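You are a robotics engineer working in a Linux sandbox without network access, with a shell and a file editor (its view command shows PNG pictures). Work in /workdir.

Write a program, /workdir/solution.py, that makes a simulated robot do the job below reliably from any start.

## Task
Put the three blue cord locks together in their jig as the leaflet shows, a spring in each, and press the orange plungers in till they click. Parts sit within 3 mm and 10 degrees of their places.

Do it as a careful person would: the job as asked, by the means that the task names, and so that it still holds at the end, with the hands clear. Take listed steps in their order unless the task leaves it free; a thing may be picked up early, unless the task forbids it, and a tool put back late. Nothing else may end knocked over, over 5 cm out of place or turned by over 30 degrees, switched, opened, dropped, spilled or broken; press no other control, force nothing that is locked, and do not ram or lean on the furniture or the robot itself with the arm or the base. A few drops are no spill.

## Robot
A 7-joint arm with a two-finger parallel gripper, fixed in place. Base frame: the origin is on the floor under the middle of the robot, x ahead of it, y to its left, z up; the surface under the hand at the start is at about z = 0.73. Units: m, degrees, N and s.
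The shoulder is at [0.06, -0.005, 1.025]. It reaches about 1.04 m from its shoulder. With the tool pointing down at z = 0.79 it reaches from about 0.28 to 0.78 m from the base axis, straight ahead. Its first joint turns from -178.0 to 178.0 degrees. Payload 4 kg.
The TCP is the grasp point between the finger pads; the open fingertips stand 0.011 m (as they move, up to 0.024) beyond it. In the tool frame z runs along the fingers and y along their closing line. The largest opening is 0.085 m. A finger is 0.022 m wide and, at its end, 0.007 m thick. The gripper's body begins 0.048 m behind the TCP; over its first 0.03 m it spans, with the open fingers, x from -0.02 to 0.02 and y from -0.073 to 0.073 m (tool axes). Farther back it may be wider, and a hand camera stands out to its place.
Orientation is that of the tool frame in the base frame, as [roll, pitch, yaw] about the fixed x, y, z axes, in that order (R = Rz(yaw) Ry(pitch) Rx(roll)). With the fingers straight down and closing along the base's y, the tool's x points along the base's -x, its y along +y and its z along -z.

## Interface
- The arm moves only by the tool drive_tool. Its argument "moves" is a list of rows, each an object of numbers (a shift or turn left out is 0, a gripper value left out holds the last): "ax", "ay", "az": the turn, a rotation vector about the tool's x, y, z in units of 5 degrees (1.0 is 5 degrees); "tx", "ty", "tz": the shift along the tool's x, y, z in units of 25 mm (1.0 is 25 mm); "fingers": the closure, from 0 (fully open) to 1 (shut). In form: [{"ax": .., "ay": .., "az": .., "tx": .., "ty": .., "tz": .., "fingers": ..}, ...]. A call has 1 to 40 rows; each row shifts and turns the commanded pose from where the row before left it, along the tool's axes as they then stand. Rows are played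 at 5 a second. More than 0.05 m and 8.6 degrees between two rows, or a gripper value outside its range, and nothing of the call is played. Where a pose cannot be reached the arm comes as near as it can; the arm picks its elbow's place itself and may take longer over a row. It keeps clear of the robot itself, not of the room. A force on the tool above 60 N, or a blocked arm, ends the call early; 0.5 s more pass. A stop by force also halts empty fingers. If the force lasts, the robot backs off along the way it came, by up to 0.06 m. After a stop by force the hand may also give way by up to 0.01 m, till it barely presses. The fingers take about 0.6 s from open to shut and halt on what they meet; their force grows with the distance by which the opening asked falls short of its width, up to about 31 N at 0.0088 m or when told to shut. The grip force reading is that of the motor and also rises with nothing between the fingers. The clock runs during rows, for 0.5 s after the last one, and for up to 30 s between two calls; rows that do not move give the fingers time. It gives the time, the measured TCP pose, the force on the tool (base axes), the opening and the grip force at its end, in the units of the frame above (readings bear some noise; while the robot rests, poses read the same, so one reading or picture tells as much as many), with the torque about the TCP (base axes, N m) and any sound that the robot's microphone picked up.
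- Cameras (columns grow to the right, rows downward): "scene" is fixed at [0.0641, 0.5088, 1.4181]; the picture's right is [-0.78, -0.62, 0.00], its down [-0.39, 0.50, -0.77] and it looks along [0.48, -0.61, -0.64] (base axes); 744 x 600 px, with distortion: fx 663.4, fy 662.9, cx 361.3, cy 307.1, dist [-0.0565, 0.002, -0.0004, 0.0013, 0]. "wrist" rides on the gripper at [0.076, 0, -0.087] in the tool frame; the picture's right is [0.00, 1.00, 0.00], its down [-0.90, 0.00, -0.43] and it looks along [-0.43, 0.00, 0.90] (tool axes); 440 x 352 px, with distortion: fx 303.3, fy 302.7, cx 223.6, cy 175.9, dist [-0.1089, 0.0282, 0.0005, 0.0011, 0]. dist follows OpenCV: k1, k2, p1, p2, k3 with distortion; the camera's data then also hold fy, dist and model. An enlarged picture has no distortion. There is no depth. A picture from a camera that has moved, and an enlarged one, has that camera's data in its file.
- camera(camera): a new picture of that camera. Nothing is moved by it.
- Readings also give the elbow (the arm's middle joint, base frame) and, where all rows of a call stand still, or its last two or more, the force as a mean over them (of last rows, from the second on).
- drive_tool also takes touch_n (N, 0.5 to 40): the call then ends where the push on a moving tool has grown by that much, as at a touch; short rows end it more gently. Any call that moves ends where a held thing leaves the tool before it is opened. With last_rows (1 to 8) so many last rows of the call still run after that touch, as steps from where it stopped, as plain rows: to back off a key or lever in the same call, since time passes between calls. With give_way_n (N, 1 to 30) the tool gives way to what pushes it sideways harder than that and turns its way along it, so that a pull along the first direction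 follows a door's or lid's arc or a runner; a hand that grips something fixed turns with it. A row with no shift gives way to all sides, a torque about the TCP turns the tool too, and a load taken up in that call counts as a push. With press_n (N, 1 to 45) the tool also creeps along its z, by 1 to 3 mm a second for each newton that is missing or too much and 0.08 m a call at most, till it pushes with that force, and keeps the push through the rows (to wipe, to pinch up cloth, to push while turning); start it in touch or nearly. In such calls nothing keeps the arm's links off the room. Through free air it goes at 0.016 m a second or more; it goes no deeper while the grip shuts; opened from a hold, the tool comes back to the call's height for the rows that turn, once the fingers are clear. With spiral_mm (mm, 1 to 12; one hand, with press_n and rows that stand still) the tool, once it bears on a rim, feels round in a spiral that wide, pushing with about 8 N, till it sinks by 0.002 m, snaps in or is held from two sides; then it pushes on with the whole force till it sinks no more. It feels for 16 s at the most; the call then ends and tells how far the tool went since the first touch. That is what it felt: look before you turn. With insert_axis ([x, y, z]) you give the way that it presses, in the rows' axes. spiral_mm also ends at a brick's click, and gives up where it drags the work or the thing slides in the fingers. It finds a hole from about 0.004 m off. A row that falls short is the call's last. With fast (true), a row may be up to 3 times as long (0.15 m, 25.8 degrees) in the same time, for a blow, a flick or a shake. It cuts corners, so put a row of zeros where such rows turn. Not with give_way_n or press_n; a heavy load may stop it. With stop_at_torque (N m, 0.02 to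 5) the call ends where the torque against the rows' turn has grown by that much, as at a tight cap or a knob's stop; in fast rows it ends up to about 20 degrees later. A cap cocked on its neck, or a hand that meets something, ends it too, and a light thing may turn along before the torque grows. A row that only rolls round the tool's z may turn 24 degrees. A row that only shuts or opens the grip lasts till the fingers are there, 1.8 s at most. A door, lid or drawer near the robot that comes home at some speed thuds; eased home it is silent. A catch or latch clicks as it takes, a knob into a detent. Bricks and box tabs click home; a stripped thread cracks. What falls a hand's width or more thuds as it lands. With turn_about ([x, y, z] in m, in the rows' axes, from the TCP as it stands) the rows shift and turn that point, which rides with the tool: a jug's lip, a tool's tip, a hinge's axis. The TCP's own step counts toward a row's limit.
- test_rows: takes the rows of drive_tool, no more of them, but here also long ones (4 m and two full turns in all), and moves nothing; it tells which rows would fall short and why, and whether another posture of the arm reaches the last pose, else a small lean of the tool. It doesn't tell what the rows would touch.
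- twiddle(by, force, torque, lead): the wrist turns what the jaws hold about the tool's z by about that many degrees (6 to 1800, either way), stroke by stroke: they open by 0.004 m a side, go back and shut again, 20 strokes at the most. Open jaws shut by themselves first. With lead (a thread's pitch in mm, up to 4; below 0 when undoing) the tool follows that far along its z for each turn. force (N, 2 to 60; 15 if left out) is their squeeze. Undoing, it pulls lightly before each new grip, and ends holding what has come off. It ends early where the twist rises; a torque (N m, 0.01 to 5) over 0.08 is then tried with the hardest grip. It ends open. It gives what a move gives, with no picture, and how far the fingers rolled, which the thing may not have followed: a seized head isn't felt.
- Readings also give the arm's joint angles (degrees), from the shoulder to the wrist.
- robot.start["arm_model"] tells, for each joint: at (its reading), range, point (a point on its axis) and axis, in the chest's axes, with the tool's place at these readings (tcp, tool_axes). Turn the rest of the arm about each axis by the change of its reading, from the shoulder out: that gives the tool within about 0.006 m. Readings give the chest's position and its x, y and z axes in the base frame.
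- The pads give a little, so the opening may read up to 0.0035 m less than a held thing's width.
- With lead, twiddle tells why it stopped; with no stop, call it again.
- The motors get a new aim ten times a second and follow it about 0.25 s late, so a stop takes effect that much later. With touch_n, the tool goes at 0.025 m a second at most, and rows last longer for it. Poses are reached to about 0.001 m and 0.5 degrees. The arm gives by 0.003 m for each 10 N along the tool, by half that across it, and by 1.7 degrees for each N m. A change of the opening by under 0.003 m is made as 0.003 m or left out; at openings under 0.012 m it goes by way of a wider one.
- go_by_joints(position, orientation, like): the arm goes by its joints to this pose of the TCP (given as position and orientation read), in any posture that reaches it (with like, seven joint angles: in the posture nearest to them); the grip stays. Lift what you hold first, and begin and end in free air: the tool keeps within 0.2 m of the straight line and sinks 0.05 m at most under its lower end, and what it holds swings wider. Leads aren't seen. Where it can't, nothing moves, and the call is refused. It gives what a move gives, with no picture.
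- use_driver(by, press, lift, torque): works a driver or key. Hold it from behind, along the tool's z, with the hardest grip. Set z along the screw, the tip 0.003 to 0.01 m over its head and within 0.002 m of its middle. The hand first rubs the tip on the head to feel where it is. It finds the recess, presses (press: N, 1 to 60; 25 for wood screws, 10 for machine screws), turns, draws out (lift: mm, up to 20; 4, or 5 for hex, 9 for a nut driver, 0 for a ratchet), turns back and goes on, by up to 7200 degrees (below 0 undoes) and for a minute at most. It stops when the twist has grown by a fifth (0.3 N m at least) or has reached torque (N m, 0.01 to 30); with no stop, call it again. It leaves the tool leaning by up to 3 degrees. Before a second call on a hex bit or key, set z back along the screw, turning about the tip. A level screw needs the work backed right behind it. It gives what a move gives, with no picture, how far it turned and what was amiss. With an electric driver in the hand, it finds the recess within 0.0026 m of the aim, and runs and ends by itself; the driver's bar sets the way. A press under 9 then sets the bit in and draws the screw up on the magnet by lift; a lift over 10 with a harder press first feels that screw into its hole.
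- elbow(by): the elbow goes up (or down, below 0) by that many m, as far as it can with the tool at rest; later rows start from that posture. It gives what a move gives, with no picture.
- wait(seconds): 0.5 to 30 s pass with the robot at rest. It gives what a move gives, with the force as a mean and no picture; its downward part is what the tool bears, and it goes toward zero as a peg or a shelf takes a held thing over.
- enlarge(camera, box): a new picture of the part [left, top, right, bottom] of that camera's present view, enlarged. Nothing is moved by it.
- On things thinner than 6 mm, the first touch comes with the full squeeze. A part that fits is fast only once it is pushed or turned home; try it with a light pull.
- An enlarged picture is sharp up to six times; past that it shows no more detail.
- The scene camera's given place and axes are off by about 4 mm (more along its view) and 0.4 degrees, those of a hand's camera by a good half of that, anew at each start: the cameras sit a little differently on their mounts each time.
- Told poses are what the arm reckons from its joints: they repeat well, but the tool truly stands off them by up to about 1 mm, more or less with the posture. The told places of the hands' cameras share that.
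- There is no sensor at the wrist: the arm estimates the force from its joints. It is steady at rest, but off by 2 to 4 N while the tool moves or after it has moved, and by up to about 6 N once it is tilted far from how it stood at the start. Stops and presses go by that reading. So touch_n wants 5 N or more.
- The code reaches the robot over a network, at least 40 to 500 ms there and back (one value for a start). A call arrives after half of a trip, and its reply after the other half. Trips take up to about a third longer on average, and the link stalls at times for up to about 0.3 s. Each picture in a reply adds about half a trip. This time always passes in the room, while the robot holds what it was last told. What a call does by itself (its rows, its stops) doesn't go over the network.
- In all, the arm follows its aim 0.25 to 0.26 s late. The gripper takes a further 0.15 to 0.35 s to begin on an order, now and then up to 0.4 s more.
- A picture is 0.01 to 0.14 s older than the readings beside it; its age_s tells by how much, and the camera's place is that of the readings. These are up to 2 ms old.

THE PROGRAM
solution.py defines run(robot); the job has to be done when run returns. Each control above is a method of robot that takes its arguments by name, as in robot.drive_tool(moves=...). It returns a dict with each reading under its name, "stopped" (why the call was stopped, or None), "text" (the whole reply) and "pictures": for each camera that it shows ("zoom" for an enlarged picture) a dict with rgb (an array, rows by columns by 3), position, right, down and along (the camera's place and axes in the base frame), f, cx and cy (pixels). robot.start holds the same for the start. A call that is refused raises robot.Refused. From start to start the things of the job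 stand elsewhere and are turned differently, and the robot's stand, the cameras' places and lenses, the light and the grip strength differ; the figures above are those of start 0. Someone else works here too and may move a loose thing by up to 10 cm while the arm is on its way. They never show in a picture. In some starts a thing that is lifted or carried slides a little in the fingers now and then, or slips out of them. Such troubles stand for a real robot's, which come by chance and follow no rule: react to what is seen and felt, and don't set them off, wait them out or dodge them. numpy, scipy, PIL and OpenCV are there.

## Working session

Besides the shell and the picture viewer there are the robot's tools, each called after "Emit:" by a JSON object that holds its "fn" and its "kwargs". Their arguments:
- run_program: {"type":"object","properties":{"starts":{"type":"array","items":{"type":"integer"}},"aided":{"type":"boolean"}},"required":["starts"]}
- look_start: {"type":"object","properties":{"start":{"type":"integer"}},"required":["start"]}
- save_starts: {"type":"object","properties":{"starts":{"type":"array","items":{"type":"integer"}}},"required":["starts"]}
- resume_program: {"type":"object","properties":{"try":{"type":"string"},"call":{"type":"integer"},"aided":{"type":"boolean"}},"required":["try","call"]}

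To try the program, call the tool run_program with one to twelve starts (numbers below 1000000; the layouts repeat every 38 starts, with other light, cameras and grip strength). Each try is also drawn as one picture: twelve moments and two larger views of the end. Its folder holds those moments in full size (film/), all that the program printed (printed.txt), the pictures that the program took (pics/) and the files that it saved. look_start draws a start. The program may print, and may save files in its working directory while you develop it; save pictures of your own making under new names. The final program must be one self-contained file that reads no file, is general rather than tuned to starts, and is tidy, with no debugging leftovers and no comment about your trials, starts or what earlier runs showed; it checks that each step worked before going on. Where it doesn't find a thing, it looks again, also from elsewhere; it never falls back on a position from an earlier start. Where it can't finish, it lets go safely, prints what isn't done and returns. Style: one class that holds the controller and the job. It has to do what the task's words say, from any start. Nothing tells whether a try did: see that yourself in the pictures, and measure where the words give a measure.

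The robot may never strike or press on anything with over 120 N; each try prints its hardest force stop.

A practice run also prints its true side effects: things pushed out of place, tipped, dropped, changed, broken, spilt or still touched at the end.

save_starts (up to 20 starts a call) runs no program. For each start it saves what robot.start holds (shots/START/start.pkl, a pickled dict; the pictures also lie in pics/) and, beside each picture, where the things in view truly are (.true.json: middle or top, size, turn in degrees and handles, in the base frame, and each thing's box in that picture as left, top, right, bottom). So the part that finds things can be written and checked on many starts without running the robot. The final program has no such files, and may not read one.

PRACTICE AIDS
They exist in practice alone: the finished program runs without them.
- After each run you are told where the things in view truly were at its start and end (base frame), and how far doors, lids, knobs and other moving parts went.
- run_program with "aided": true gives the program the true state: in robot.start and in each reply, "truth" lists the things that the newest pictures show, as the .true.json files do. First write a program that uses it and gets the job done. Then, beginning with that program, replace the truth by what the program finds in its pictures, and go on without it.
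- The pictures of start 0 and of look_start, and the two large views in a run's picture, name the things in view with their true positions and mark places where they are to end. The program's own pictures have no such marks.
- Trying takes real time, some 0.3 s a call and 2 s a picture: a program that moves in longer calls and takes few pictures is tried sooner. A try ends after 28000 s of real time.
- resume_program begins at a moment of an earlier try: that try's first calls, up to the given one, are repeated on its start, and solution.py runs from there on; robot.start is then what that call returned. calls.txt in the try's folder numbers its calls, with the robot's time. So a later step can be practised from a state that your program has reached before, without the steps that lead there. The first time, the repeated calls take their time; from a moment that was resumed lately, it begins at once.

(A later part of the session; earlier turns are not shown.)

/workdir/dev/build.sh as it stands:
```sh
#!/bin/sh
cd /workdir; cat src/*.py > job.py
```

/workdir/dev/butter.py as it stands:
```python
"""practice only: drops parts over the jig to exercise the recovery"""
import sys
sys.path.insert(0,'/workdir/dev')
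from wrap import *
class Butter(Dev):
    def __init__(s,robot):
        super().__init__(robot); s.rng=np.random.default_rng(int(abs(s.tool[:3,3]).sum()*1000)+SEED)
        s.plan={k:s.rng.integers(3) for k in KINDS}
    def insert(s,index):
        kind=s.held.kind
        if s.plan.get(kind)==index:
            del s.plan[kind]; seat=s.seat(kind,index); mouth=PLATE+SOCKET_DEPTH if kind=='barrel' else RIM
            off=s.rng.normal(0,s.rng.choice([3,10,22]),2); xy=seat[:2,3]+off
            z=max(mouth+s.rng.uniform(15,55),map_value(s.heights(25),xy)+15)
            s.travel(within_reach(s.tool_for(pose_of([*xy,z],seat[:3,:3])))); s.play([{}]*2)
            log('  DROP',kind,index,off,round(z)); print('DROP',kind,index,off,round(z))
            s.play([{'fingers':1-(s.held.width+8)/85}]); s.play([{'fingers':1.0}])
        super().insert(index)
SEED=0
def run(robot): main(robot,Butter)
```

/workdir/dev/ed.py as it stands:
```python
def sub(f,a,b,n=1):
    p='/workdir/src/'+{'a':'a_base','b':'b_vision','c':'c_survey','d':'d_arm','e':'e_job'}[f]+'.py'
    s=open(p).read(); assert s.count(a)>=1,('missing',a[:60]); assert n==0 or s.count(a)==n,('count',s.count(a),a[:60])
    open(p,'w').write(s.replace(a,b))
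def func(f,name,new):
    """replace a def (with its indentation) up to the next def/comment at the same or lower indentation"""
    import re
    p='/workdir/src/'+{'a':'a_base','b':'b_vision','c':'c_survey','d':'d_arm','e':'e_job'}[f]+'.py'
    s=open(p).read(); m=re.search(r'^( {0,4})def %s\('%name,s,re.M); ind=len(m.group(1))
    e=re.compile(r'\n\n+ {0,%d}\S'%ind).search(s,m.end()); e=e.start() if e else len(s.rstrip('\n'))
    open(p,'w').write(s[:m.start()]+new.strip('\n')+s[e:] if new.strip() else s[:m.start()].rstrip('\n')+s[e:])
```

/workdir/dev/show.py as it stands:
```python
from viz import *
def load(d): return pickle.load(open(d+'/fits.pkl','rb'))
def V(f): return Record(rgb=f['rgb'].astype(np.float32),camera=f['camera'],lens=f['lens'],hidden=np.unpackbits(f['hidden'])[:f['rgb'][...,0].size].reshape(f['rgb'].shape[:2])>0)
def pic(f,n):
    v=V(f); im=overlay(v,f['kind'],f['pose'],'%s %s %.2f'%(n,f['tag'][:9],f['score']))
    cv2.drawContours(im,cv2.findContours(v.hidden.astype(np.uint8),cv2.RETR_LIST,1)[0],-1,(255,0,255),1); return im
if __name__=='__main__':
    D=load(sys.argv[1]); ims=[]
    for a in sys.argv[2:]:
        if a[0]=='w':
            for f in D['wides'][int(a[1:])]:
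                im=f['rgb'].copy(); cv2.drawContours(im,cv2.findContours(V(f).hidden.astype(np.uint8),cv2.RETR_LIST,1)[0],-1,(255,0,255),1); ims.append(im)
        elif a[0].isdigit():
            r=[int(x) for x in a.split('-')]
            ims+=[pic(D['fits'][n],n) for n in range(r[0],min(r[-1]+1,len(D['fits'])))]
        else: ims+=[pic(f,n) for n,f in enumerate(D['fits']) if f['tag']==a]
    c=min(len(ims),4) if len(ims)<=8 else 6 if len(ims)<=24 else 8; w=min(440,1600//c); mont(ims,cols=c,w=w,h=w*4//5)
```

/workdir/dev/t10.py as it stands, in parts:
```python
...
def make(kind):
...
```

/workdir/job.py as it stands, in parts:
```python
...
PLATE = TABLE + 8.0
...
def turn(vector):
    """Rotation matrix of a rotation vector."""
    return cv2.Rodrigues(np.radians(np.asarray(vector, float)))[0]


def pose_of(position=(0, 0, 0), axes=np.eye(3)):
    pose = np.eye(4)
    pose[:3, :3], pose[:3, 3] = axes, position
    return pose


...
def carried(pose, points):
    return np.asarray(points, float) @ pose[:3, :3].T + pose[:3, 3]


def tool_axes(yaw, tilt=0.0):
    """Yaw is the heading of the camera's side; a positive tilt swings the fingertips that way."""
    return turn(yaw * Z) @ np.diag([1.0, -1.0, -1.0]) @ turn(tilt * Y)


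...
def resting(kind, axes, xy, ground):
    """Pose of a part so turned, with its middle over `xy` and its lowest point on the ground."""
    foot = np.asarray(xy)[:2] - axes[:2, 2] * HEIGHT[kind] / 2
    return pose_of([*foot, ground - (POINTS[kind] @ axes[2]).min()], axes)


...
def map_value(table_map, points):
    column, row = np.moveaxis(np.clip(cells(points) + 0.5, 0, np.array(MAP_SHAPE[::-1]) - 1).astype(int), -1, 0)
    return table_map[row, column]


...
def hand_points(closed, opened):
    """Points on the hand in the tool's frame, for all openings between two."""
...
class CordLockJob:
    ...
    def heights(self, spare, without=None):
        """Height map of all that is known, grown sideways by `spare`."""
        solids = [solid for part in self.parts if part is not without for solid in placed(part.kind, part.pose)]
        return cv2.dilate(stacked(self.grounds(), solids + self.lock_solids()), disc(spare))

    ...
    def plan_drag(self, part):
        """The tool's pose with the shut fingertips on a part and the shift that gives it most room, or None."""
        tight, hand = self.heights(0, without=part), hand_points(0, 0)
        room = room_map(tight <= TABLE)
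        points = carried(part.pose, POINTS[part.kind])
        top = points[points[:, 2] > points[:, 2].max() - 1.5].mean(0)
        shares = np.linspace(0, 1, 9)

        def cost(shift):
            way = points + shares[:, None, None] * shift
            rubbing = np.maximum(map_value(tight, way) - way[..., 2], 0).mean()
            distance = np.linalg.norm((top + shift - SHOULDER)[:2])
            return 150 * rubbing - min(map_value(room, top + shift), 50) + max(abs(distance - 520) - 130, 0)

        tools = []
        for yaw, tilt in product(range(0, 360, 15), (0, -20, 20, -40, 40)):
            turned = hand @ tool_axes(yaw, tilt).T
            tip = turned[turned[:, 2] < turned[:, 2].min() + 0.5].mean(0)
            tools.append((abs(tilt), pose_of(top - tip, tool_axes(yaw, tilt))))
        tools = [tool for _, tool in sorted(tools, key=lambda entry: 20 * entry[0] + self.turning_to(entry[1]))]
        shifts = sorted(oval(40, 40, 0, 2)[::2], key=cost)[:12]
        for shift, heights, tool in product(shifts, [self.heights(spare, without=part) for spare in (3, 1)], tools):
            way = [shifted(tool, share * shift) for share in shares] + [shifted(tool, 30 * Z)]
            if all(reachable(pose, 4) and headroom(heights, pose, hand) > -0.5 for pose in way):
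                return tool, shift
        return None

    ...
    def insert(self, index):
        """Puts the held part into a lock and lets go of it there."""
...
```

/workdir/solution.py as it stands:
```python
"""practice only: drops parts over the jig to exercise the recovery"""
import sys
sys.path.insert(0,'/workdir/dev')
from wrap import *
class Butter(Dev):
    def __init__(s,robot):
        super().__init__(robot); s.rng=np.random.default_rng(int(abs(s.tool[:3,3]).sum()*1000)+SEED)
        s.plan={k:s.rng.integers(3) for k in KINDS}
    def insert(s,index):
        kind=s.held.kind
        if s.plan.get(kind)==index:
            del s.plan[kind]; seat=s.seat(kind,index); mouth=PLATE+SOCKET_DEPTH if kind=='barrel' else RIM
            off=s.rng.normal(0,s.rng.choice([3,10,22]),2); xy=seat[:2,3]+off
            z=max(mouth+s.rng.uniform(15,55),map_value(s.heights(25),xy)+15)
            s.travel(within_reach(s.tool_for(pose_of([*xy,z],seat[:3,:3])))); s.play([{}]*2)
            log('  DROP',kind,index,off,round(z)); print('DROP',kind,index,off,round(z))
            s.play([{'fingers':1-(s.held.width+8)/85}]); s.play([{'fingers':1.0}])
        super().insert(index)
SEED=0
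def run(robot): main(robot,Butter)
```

```bash
cd /workdir && cat > /tmp/n.py <<'EOF'
import sys; sys.argv=['x','runs/020_start47','1']; sys.path.insert(0,'/workdir/dev')
from t10 import *
j=make('spring'); xy=JIG[:2,3]+[-1,27]; p=resting('spring',turn((-154+90)*Z)@turn(90*X),xy,PLATE); part=Record(kind='spring',pose=p); j.parts=[part]
hand=hand_points(0,0); np.set_printoptions(precision=1)
for spare in (0,1):
    H=j.heights(spare,without=part)
    for yaw in (90,0):
        t=pose_of([*xy,750+24],tool_axes(yaw)); P=carried(t,hand); d=P[:,2]-map_value(H,P); print(spare,yaw,d.min(),hand[d.argmin()])
print(JIG[:3,:], j.plan_drag(part))
EOF
python3 /tmp/n.py
```

```text
0 90 0.0 [-11.   0.  24.]
0 0 6.0 [-6.6 13.5 18. ]
1 90 0.0 [-11.   0.  24.]
1 0 -18.0 [-2.2 13.5 18. ]
[[ -0.   -1.    0.  707.3]
 [  1.   -0.    0.   30.6]
 [  0.    0.    1.  738. ]] None
```

```bash
cd /workdir && python3 - <<'EOF'
import sys; sys.path.insert(0,'dev')
from ed import *
sub('e','top = points[points[:, 2] > points[:, 2].max() - 1.5].mean(0)','top = points[points[:, 2] > points[:, 2].max() - 1.5].mean(0) + 0.5 * Z')
EOF
dev/build.sh; python3 /tmp/n.py | tail -4 | cut -c1-100; cp dev/butter.py solution.py
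```

```text
 [  0.    0.    1.  738. ]] (array([[  0. ,   1. ,   0. , 706.3],
       [  1. ,  -0. ,   0. ,  57.6],
       [  0. ,   0. ,  -1. , 774. ],
       [  0. ,   0. ,   0. ,   1. ]]), array([-40.,   0.,   0.]))
```

Emit:
{"fn": "run_program", "kwargs": {"starts": [7,8,9,13,16,17,19,20,22,23,24,26]}}

```text
start 7: the program ran to its end; ended at 676 s after 497 calls; force stops 0; side effects: none; picture: runs/022_start7/film.png
truly, at the start (base frame, m): lock barrel middle [0.589, 0.036, 0.748], turned 44.0 degrees; barrel spring middle [0.502, -0.152, 0.738], turned -176.0 degrees; lock barrel middle [0.454, -0.022, 0.748], turned 125.0 degrees; barrel spring middle [0.7, -0.175, 0.738], turned -35.0 degrees; lock barrel middle [0.572, 0.168, 0.748], turned 107.0 degrees; barrel spring middle [0.706, -0.109, 0.738], turned -18.0 degrees; barrel plunger middle [0.711, 0.02, 0.746], turned 65.0 degrees; barrel plunger middle [0.718, -0.038, 0.746], turned 131.0 degrees; barrel plunger middle [0.463, -0.124, 0.746], turned 124.0 degrees; peg block middle [0.528, -0.02, 0.739], turned -90.0 degrees
truly, at the end (base frame, m): lock barrel middle [0.658, -0.075, 0.756], turned 90.0 degrees; lock barrel middle [0.658, -0.02, 0.756], turned 91.0 degrees; lock barrel middle [0.658, 0.036, 0.756], turned 91.0 degrees; barrel plunger middle [0.658, -0.02, 0.773], turned 89.0 degrees; barrel plunger middle [0.658, -0.075, 0.773], turned 90.0 degrees; barrel plunger middle [0.658, 0.036, 0.773], turned 90.0 degrees; peg block middle [0.528, -0.02, 0.739], turned -90.0 degrees; barrel lock leaflet middle [0.901, 0.064, 0.863], turned -83.0 degrees; red buckle socket middle [0.633, 0.398, 0.736], turned -82.0 degrees; box of cord ends middle [0.968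, -0.232, 0.79], turned -92.0 degrees; box of barrels middle [0.968, -0.232, 0.75], turned -90.0 degrees
DROP barrel 2 [ -0.4 -10. ] 779
Setback: the barrel left the fingers
DROP spring 1 [-13.1  -1. ] 823
Setback: the spring left the fingers
DROP plunger 1 [ 0.3 -2.5] 793
Setback: the plunger left the fingers
All three cord locks are together.
end t676 real 660 cpu 59

start 8: the program ran to its end; ended at 769 s after 499 calls; force stops 0; side effects: none; picture: runs/022_start8/film.png
truly, at the start (base frame, m): lock barrel middle [0.729, 0.079, 0.748], turned -104.0 degrees; barrel spring middle [0.515, 0.042, 0.738], turned 72.0 degrees; lock barrel middle [0.451, 0.196, 0.748], turned -118.0 degrees; barrel spring middle [0.592, 0.007, 0.738], turned -31.0 degrees; lock barrel middle [0.727, 0.238, 0.748], turned 0.0 degrees; barrel spring middle [0.539, 0.395, 0.738], turned 116.0 degrees; barrel plunger middle [0.738, 0.157, 0.746], turned 37.0 degrees; barrel plunger middle [0.686, -0.031, 0.746], turned 42.0 degrees; barrel plunger middle [0.566, -0.116, 0.746], turned -170.0 degrees; peg block middle [0.528, 0.13, 0.739], turned -90.0 degrees
truly, at the end (base frame, m): lock barrel middle [0.658, 0.185, 0.756], turned -90.0 degrees; lock barrel middle [0.658, 0.13, 0.756], turned -90.0 degrees; lock barrel middle [0.658, 0.075, 0.756], turned 90.0 degrees; barrel plunger middle [0.658, 0.075, 0.773], turned 89.0 degrees; barrel plunger middle [0.658, 0.13, 0.773], turned 90.0 degrees; barrel plunger middle [0.658, 0.185, 0.773], turned -88.0 degrees; peg block middle [0.528, 0.13, 0.739], turned -90.0 degrees; barrel lock leaflet middle [0.926, 0.199, 0.863], turned -89.0 degrees; red buckle socket middle [0.633, 0.548, 0.736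], turned -82.0 degrees; box of d rings middle [0.968, -0.082, 0.83], turned -87.0 degrees; box of cord ends middle [0.968, -0.082, 0.79], turned -92.0 degrees; box of barrels middle [0.968, -0.082, 0.75], turned -90.0 degrees
DROP barrel 0 [-26.4 -33.8] 784
Setback: the barrel left the fingers
DROP spring 1 [2.6 4.8] 809
Setback: the spring left the fingers
DROP plunger 2 [-7.8  1.1] 796
Setback: the plunger left the fingers
All three cord locks are together.
end t769 real 677 cpu 56

start 9: the program ran to its end; ended at 781 s after 510 calls; force stops 0; side effects: none; picture: runs/022_start9/film.png
truly, at the start (base frame, m): lock barrel middle [0.511, -0.046, 0.748], turned -79.0 degrees; barrel spring middle [0.623, -0.242, 0.738], turned -131.0 degrees; lock barrel middle [0.656, 0.333, 0.748], turned 22.0 degrees; barrel spring middle [0.725, 0.27, 0.738], turned -156.0 degrees; lock barrel middle [0.75, 0.178, 0.748], turned -174.0 degrees; barrel spring middle [0.695, -0.094, 0.738], turned -178.0 degrees; barrel plunger middle [0.771, -0.023, 0.746], turned -50.0 degrees; barrel plunger middle [0.56, -0.188, 0.746], turned 76.0 degrees; barrel plunger middle [0.653, 0.111, 0.746], turned -98.0 degrees; peg block middle [0.578, 0.03, 0.739], turned -90.0 degrees; red buckle socket middle [0.683, 0.448, 0.736], turned -82.0 degrees; black buckle clip middle [0.561, 0.524, 0.736], turned -102.0 degrees
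truly, at the end (base frame, m): lock barrel middle [0.708, 0.03, 0.756], turned -90.0 degrees; lock barrel middle [0.708, 0.085, 0.756], turned -90.0 degrees; lock barrel middle [0.708, -0.025, 0.756], turned -90.0 degrees; barrel plunger middle [0.708, -0.025, 0.773], turned -89.0 degrees; barrel plunger middle [0.708, 0.085, 0.773], turned 91.0 degrees; barrel plunger middle [0.708, 0.03, 0.773], turned -90.0 degrees; peg block middle [0.578, 0.03, 0.739], turned -90.0 degrees; barrel lock leaflet middle [0.968, 0.104, 0.863], turned -88.0 degrees; red buckle socket middle [0.683, 0.448, 0.736], turned -82.0 degrees; box of d rings middle [1.018, -0.182, 0.83], turned -87.0 degrees; box of cord ends middle [1.018, -0.182, 0.79], turned -92.0 degrees; box of barrels middle [1.018, -0.182, 0.75], turned -90.0 degrees
DROP barrel 2 [-6.7 -4.1] 769
Setback: the barrel left the fingers
Setback: a barrel is not where it was
DROP spring 2 [10.4 -5.6] 808
Setback: the spring left the fingers
DROP plunger 1 [2.9 1.1] 802
Setback: the plunger left the fingers
All three cord locks are together.
end t780 real 684 cpu 56

start 13: the program ran to its end; ended at 898 s after 661 calls; force stops 0; side effects: none; picture: runs/022_start13/film.png
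truly, at the start (base frame, m): lock barrel middle [0.462, 0.27, 0.748], turned 137.0 degrees; barrel spring middle [0.413, 0.249, 0.738], turned 36.0 degrees; lock barrel middle [0.685, 0.017, 0.748], turned -54.0 degrees; barrel spring middle [0.642, -0.12, 0.738], turned -164.0 degrees; lock barrel middle [0.413, 0.116, 0.748], turned 97.0 degrees; barrel spring middle [0.45, 0.02, 0.738], turned 34.0 degrees; barrel plunger middle [0.571, -0.009, 0.746], turned -35.0 degrees; barrel plunger middle [0.677, 0.126, 0.746], turned -167.0 degrees; barrel plunger middle [0.57, 0.101, 0.746], turned 30.0 degrees; peg block middle [0.478, 0.13, 0.739], turned -90.0 degrees
truly, at the end (base frame, m): lock barrel middle [0.608, 0.184, 0.756], turned 90.0 degrees; lock barrel middle [0.608, 0.075, 0.756], turned -90.0 degrees; lock barrel middle [0.608, 0.131, 0.756], turned 90.0 degrees; barrel plunger middle [0.608, 0.131, 0.773], turned -92.0 degrees; barrel plunger middle [0.608, 0.184, 0.773], turned -92.0 degrees; barrel plunger middle [0.608, 0.075, 0.773], turned 89.0 degrees; peg block middle [0.478, 0.13, 0.739], turned -90.0 degrees; barrel lock leaflet middle [0.869, 0.188, 0.863], turned -91.0 degrees; red buckle socket middle [0.583, 0.548, 0.736], turned -82.0 degrees; box of d rings middle [0.918, -0.082, 0.83], turned -87.0 degrees; box of cord ends middle [0.918, -0.082, 0.79], turned -92.0 degrees; box of barrels middle [0.918, -0.082, 0.75], turned -90.0 degrees
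Setback: a barrel is not where it was
DROP barrel 2 [ 3.4 -6.5] 788
Setback: the barrel left the fingers
DROP spring 1 [ 4.6 -1.6] 808
Setback: the spring left the fingers
Setback: the spring does not go in
DROP plunger 1 [-9.3 16.6] 804
Setback: the plunger left the fingers
All three cord locks are together.
end t898 real 778 cpu 68

start 16: the program ran to its end; ended at 856 s after 580 calls; force stops 0; side effects: none; picture: runs/022_start16/film.png
truly, at the start (base frame, m): lock barrel middle [0.743, 0.032, 0.748], turned -154.0 degrees; barrel spring middle [0.574, -0.036, 0.738], turned -7.0 degrees; lock barrel middle [0.73, 0.116, 0.748], turned -104.0 degrees; barrel spring middle [0.621, -0.128, 0.738], turned -42.0 degrees; lock barrel middle [0.721, 0.294, 0.748], turned 85.0 degrees; barrel spring middle [0.693, 0.117, 0.738], turned 41.0 degrees; barrel plunger middle [0.631, 0.214, 0.746], turned -171.0 degrees; barrel plunger middle [0.696, -0.134, 0.746], turned 138.0 degrees; barrel plunger middle [0.785, -0.016, 0.746], turned 177.0 degrees; peg block middle [0.528, 0.03, 0.739], turned -90.0 degrees
truly, at the end (base frame, m): lock barrel middle [0.658, 0.085, 0.756], turned -90.0 degrees; lock barrel middle [0.658, -0.026, 0.756], turned -90.0 degrees; lock barrel middle [0.658, 0.03, 0.756], turned 90.0 degrees; barrel plunger middle [0.658, 0.03, 0.773], turned -88.0 degrees; barrel plunger middle [0.658, 0.085, 0.773], turned -89.0 degrees; barrel plunger middle [0.658, -0.026, 0.773], turned 91.0 degrees; peg block middle [0.528, 0.03, 0.739], turned -90.0 degrees; barrel lock leaflet middle [0.926, 0.114, 0.863], turned -92.0 degrees; box of d rings middle [0.968, -0.182, 0.83], turned -87.0 degrees; box of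 cord ends middle [0.968, -0.182, 0.79], turned -92.0 degrees
DROP barrel 0 [-8.5 -2.1] 788
Setback: the barrel left the fingers
Setback: there is no free place on the table
DROP spring 1 [-11.9  -1.7] 798
Setback: the spring left the fingers
DROP plunger 1 [-1.5  3.3] 813
Setback: the plunger left the fingers
All three cord locks are together.
end t856 real 718 cpu 68

start 17: the program ran to its end; ended at 680 s after 464 calls; force stops 0; side effects: none; picture: runs/022_start17/film.png
truly, at the start (base frame, m): lock barrel middle [0.758, 0.009, 0.748], turned 16.0 degrees; barrel spring middle [0.513, 0.09, 0.738], turned 79.0 degrees; lock barrel middle [0.563, 0.078, 0.748], turned -100.0 degrees; barrel spring middle [0.638, -0.206, 0.738], turned 31.0 degrees; lock barrel middle [0.528, -0.031, 0.748], turned 101.0 degrees; barrel spring middle [0.752, 0.102, 0.738], turned 64.0 degrees; barrel plunger middle [0.763, -0.134, 0.746], turned 120.0 degrees; barrel plunger middle [0.584, -0.131, 0.746], turned -112.0 degrees; barrel plunger middle [0.649, -0.307, 0.746], turned -171.0 degrees; peg block middle [0.578, -0.02, 0.739], turned -90.0 degrees
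truly, at the end (base frame, m): lock barrel middle [0.708, -0.075, 0.756], turned 90.0 degrees; lock barrel middle [0.708, -0.02, 0.756], turned -90.0 degrees; lock barrel middle [0.708, 0.035, 0.756], turned 90.0 degrees; barrel plunger middle [0.708, -0.075, 0.773], turned 90.0 degrees; barrel plunger middle [0.708, 0.035, 0.773], turned 90.0 degrees; barrel plunger middle [0.708, -0.02, 0.773], turned -88.0 degrees; peg block middle [0.577, -0.02, 0.739], turned -89.0 degrees; barrel lock leaflet middle [0.927, 0.058, 0.863], turned -81.0 degrees; red buckle socket middle [0.683, 0.398, 0.736], turned -82.0 degrees; box of cord ends middle [1.018, -0.232, 0.79], turned -92.0 degrees; box of barrels middle [1.018, -0.232, 0.75], turned -90.0 degrees
DROP barrel 1 [3.3 1.1] 783
Setback: the barrel left the fingers
DROP spring 1 [-3.6 -2.7] 791
Setback: the spring left the fingers
DROP plunger 1 [-17.9 -35.6] 805
Setback: the plunger left the fingers
All three cord locks are together.
end t679 real 605 cpu 46

start 19: the program ran to its end; ended at 860 s after 576 calls; force stops 0; side effects: none; picture: runs/022_start19/film.png
truly, at the start (base frame, m): lock barrel middle [0.624, 0.306, 0.748], turned 69.0 degrees; barrel spring middle [0.356, 0.118, 0.738], turned 150.0 degrees; lock barrel middle [0.369, 0.286, 0.748], turned 14.0 degrees; barrel spring middle [0.652, -0.024, 0.738], turned 41.0 degrees; lock barrel middle [0.376, -0.075, 0.748], turned 169.0 degrees; barrel spring middle [0.5, -0.05, 0.738], turned 62.0 degrees; barrel plunger middle [0.516, 0.198, 0.746], turned -156.0 degrees; barrel plunger middle [0.643, 0.088, 0.746], turned -165.0 degrees; barrel plunger middle [0.578, 0.227, 0.746], turned 6.0 degrees; peg block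 middle [0.428, 0.08, 0.739], turned -90.0 degrees
truly, at the end (base frame, m): lock barrel middle [0.558, 0.025, 0.756], turned 90.0 degrees; barrel spring middle [0.458, 0.039, 0.736], turned 55.0 degrees; lock barrel middle [0.558, 0.135, 0.756], turned -92.0 degrees; lock barrel middle [0.558, 0.08, 0.756], turned 90.0 degrees; barrel plunger middle [0.51, 0.213, 0.739], turned -166.0 degrees; barrel plunger middle [0.558, 0.025, 0.773], turned -90.0 degrees; barrel plunger middle [0.558, 0.08, 0.773], turned 91.0 degrees; peg block middle [0.428, 0.08, 0.739], turned -90.0 degrees; barrel lock leaflet middle [0.783, 0.142, 0.863], turned -93.0 degrees; box of d rings middle [0.868, -0.132, 0.83], turned -87.0 degrees; box of cord ends middle [0.868, -0.132, 0.79], turned -92.0 degrees; box of eyelets middle [0.868, -0.215, 0.83], turned -91.0 degrees; box of sliders middle [0.868, -0.215, 0.79], turned -88.0 degrees
DROP barrel 2 [-1.4 -2.1] 782
Setback: the barrel left the fingers
Setback: a barrel is not where it was
DROP spring 2 [-49.3  -8.3] 793
Setback: the spring left the fingers
Setback: the fingers have no room at a spring
Not done: lock 3 lacks its spring, plunger.
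end t860 real 777 cpu 91

start 20: the program ran to its end; ended at 840 s after 526 calls; force stops 0; side effects: none; picture: runs/022_start20/film.png
truly, at the start (base frame, m): lock barrel middle [0.493, 0.201, 0.748], turned -141.0 degrees; barrel spring middle [0.611, 0.128, 0.738], turned 141.0 degrees; lock barrel middle [0.729, 0.322, 0.748], turned 106.0 degrees; barrel spring middle [0.569, -0.191, 0.738], turned 148.0 degrees; lock barrel middle [0.609, 0.286, 0.748], turned 70.0 degrees; barrel spring middle [0.759, 0.24, 0.738], turned 63.0 degrees; barrel plunger middle [0.757, 0.103, 0.746], turned -20.0 degrees; barrel plunger middle [0.541, -0.041, 0.746], turned -137.0 degrees; barrel plunger middle [0.696, 0.02, 0.746], turned 52.0 degrees; black buckle clip middle [0.511, 0.574, 0.736], turned -102.0 degrees
truly, at the end (base frame, m): lock barrel middle [0.658, 0.026, 0.756], turned -89.0 degrees; lock barrel middle [0.658, 0.136, 0.756], turned 90.0 degrees; lock barrel middle [0.658, 0.08, 0.756], turned 91.0 degrees; barrel plunger middle [0.658, 0.026, 0.773], turned -89.0 degrees; barrel plunger middle [0.658, 0.136, 0.773], turned 89.0 degrees; barrel plunger middle [0.658, 0.08, 0.773], turned 90.0 degrees; peg block middle [0.527, 0.08, 0.739], turned -89.0 degrees; barrel lock leaflet middle [0.918, 0.147, 0.863], turned -91.0 degrees; red buckle socket middle [0.633, 0.498, 0.736], turned -82.0 degrees; box of d rings middle [0.968, -0.132, 0.83], turned -87.0 degrees; box of cord ends middle [0.968, -0.132, 0.79], turned -92.0 degrees; box of barrels middle [0.968, -0.132, 0.75], turned -90.0 degrees
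DROP barrel 1 [-11.4  -6.2] 794
Setback: the barrel left the fingers
DROP spring 2 [-0.1  1.1] 811
Setback: the spring left the fingers
DROP plunger 2 [-8.5 -6.8] 807
Setback: the plunger left the fingers
All three cord locks are together.
end t840 real 701 cpu 54

start 22: the program ran to its end; ended at 830 s after 539 calls; force stops 0; side effects: none; picture: runs/022_start22/film.png
truly, at the start (base frame, m): lock barrel middle [0.692, 0.234, 0.748], turned -84.0 degrees; barrel spring middle [0.544, -0.117, 0.738], turned 65.0 degrees; lock barrel middle [0.661, -0.034, 0.748], turned 80.0 degrees; barrel spring middle [0.552, -0.055, 0.738], turned 127.0 degrees; lock barrel middle [0.517, 0.11, 0.748], turned 53.0 degrees; barrel spring middle [0.566, -0.152, 0.738], turned -37.0 degrees; barrel plunger middle [0.402, -0.147, 0.746], turned 8.0 degrees; barrel plunger middle [0.593, -0.248, 0.746], turned -45.0 degrees; barrel plunger middle [0.727, -0.187, 0.746], turned 116.0 degrees
truly, at the end (base frame, m): lock barrel middle [0.608, -0.02, 0.756], turned -90.0 degrees; lock barrel middle [0.608, 0.035, 0.756], turned 91.0 degrees; lock barrel middle [0.608, -0.075, 0.756], turned 90.0 degrees; barrel plunger middle [0.608, 0.035, 0.773], turned -90.0 degrees; barrel plunger middle [0.608, -0.02, 0.773], turned -91.0 degrees; barrel plunger middle [0.608, -0.075, 0.773], turned 91.0 degrees; peg block middle [0.478, -0.02, 0.739], turned -90.0 degrees; barrel lock leaflet middle [0.856, 0.067, 0.863], turned -95.0 degrees; red buckle socket middle [0.583, 0.398, 0.736], turned -82.0 degrees; box of d rings middle [0.918, -0.232, 0.83], turned -87.0 degrees; box of cord ends middle [0.918, -0.232, 0.79], turned -92.0 degrees;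 box of barrels middle [0.918, -0.232, 0.75], turned -90.0 degrees
DROP barrel 0 [ 1.1 31.1] 794
Setback: the barrel left the fingers
Setback: a barrel is not where it was
DROP spring 1 [-9.5 -0.2] 827
Setback: the spring left the fingers
DROP plunger 2 [-6.2  9.2] 801
Setback: the plunger left the fingers
All three cord locks are together.
end t830 real 749 cpu 66

start 23: the program ran to its end; ended at 811 s after 572 calls; force stops 0; side effects: none; picture: runs/022_start23/film.png
truly, at the start (base frame, m): lock barrel middle [0.347, -0.035, 0.748], turned -152.0 degrees; barrel spring middle [0.635, -0.001, 0.738], turned -105.0 degrees; lock barrel middle [0.469, 0.104, 0.748], turned 130.0 degrees; barrel spring middle [0.514, -0.352, 0.738], turned -10.0 degrees; lock barrel middle [0.605, -0.165, 0.748], turned 64.0 degrees; barrel spring middle [0.437, 0.153, 0.738], turned -94.0 degrees; barrel plunger middle [0.397, -0.207, 0.746], turned 61.0 degrees; barrel plunger middle [0.356, 0.036, 0.746], turned -3.0 degrees; barrel plunger middle [0.562, -0.226, 0.746], turned -115.0 degrees; peg block middle [0.428, -0.07, 0.739], turned -90.0 degrees; barrel lock leaflet middle [0.834, -0.003, 0.863], turned -91.0 degrees
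truly, at the end (base frame, m): lock barrel middle [0.558, -0.069, 0.756], turned -90.0 degrees; lock barrel middle [0.558, -0.015, 0.756], turned 90.0 degrees; lock barrel middle [0.558, -0.126, 0.756], turned 90.0 degrees; barrel plunger middle [0.558, -0.069, 0.773], turned 90.0 degrees; barrel plunger middle [0.558, -0.015, 0.773], turned -89.0 degrees; barrel plunger middle [0.558, -0.126, 0.773], turned -90.0 degrees; peg block middle [0.428, -0.07, 0.739], turned -90.0 degrees; barrel lock leaflet middle [0.834, -0.003, 0.863], turned -91.0 degrees; red buckle socket middle [0.533, 0.348, 0.736], turned -82.0 degrees
DROP barrel 1 [1.7 3.3] 802
Setback: the barrel left the fingers
Setback: a barrel is not where it was
DROP spring 1 [ 1.7 -0. ] 809
Setback: the spring left the fingers
DROP plunger 1 [22.9  4.9] 803
Setback: the plunger left the fingers
All three cord locks are together.
end t811 real 739 cpu 62

start 24: the program ran to its end; ended at 1286 s after 788 calls; force stops 0; side effects: none; picture: runs/022_start24/film.png
truly, at the start (base frame, m): lock barrel middle [0.637, 0.23, 0.748], turned 41.0 degrees; barrel spring middle [0.535, -0.177, 0.738], turned 113.0 degrees; lock barrel middle [0.699, 0.284, 0.748], turned 96.0 degrees; barrel spring middle [0.457, 0.142, 0.738], turned 80.0 degrees; lock barrel middle [0.57, 0.215, 0.748], turned 78.0 degrees; barrel spring middle [0.472, 0.065, 0.738], turned -178.0 degrees; barrel plunger middle [0.635, -0.019, 0.746], turned -12.0 degrees; barrel plunger middle [0.58, 0.121, 0.746], turned -153.0 degrees; barrel plunger middle [0.647, -0.079, 0.746], turned -74.0 degrees; peg block middle [0.528, 0.08, 0.739], turned -90.0 degrees
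truly, at the end (base frame, m): lock barrel middle [0.658, 0.135, 0.756], turned -89.0 degrees; lock barrel middle [0.658, 0.08, 0.756], turned 91.0 degrees; lock barrel middle [0.658, 0.025, 0.756], turned 90.0 degrees; barrel plunger middle [0.658, 0.08, 0.773], turned -90.0 degrees; barrel plunger middle [0.658, 0.135, 0.773], turned 92.0 degrees; barrel plunger middle [0.658, 0.025, 0.773], turned -90.0 degrees; peg block middle [0.528, 0.08, 0.739], turned -90.0 degrees; barrel lock leaflet middle [0.875, 0.154, 0.863], turned -80.0 degrees; red buckle socket middle [0.633, 0.498, 0.736], turned -82.0 degrees; box of d rings middle [0.968, -0.132, 0.83], turned -87.0 degrees
Setback: a barrel is not where it was
DROP barrel 0 [ 2.5 -1.3] 769
Setback: the barrel left the fingers
DROP spring 0 [0.1 2.1] 800
Setback: the spring left the fingers
Setback: the spring does not go in
DROP plunger 0 [-5.9 -8.4] 799
Setback: the plunger left the fingers
All three cord locks are together.
end t1286 real 958 cpu 106

start 26: the program ran to its end; ended at 838 s after 461 calls; force stops 0; side effects: none; picture: runs/022_start26/film.png
truly, at the start (base frame, m): lock barrel middle [0.601, -0.095, 0.748], turned 21.0 degrees; barrel spring middle [0.736, -0.042, 0.738], turned -165.0 degrees; lock barrel middle [0.468, 0.11, 0.748], turned -52.0 degrees; barrel spring middle [0.612, 0.03, 0.738], turned 84.0 degrees; lock barrel middle [0.534, -0.182, 0.748], turned -149.0 degrees; barrel spring middle [0.518, 0.096, 0.738], turned 103.0 degrees; barrel plunger middle [0.598, -0.245, 0.746], turned 179.0 degrees; barrel plunger middle [0.71, -0.124, 0.746], turned 11.0 degrees; barrel plunger middle [0.768, -0.227, 0.746], turned 61.0 degrees; peg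 block middle [0.528, -0.07, 0.739], turned -90.0 degrees
truly, at the end (base frame, m): lock barrel middle [0.658, -0.125, 0.756], turned 89.0 degrees; lock barrel middle [0.658, -0.015, 0.756], turned -90.0 degrees; lock barrel middle [0.658, -0.07, 0.756], turned -89.0 degrees; barrel plunger middle [0.658, -0.125, 0.773], turned -92.0 degrees; barrel plunger middle [0.658, -0.07, 0.773], turned 90.0 degrees; barrel plunger middle [0.658, -0.015, 0.773], turned 89.0 degrees; peg block middle [0.528, -0.07, 0.739], turned -90.0 degrees; barrel lock leaflet middle [0.916, 0.032, 0.863], turned -88.0 degrees; red buckle socket middle [0.633, 0.348, 0.736], turned -82.0 degrees; box of d rings middle [0.968, -0.282, 0.83], turned -87.0 degrees; box of cord ends middle [0.968, -0.282, 0.79], turned -92.0 degrees; box of barrels middle [0.968, -0.282, 0.75], turned -90.0 degrees
DROP barrel 0 [-38.6   3.8] 771
Setback: the barrel left the fingers
DROP spring 1 [6.5 3.9] 796
Setback: the spring left the fingers
Setback: the plunger left the fingers
All three cord locks are together.
end t837 real 670 cpu 45
```

```bash
cd /workdir && ls && ls runs | tail -20 && wc -l src/*.py job.py && cat dev/butter.py
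```

```text
__pycache__
dev
job.py
pics
runs
shots
solution.py
solution_fallback.py
src
start0
021_start17
021_start2
021_start3
021_start4
021_start5
021_start7
021_start8
021_start9
022_start13
022_start16
022_start17
022_start19
022_start20
022_start22
022_start23
022_start24
022_start26
022_start7
022_start8
022_start9
   143 src/a_base.py
   339 src/b_vision.py
   133 src/c_survey.py
   159 src/d_arm.py
   876 src/e_job.py
  1650 job.py
  3300 total
"""practice only: drops parts over the jig to exercise the recovery"""
import sys
sys.path.insert(0,'/workdir/dev')
from wrap import *
class Butter(Dev):
    def __init__(s,robot):
        super().__init__(robot); s.rng=np.random.default_rng(int(abs(s.tool[:3,3]).sum()*1000)+SEED)
        s.plan={k:s.rng.integers(3) for k in KINDS}
    def insert(s,index):
        kind=s.held.kind
        if s.plan.get(kind)==index:
            del s.plan[kind]; seat=s.seat(kind,index); mouth=PLATE+SOCKET_DEPTH if kind=='barrel' else RIM
            off=s.rng.normal(0,s.rng.choice([3,10,22]),2); xy=seat[:2,3]+off
            z=max(mouth+s.rng.uniform(15,55),map_value(s.heights(25),xy)+15)
            s.travel(within_reach(s.tool_for(pose_of([*xy,z],seat[:3,:3])))); s.play([{}]*2)
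            log('  DROP',kind,index,off,round(z)); print('DROP',kind,index,off,round(z))
            s.play([{'fingers':1-(s.held.width+8)/85}]); s.play([{'fingers':1.0}])
        super().insert(index)
SEED=0
def run(robot): main(robot,Butter)
```

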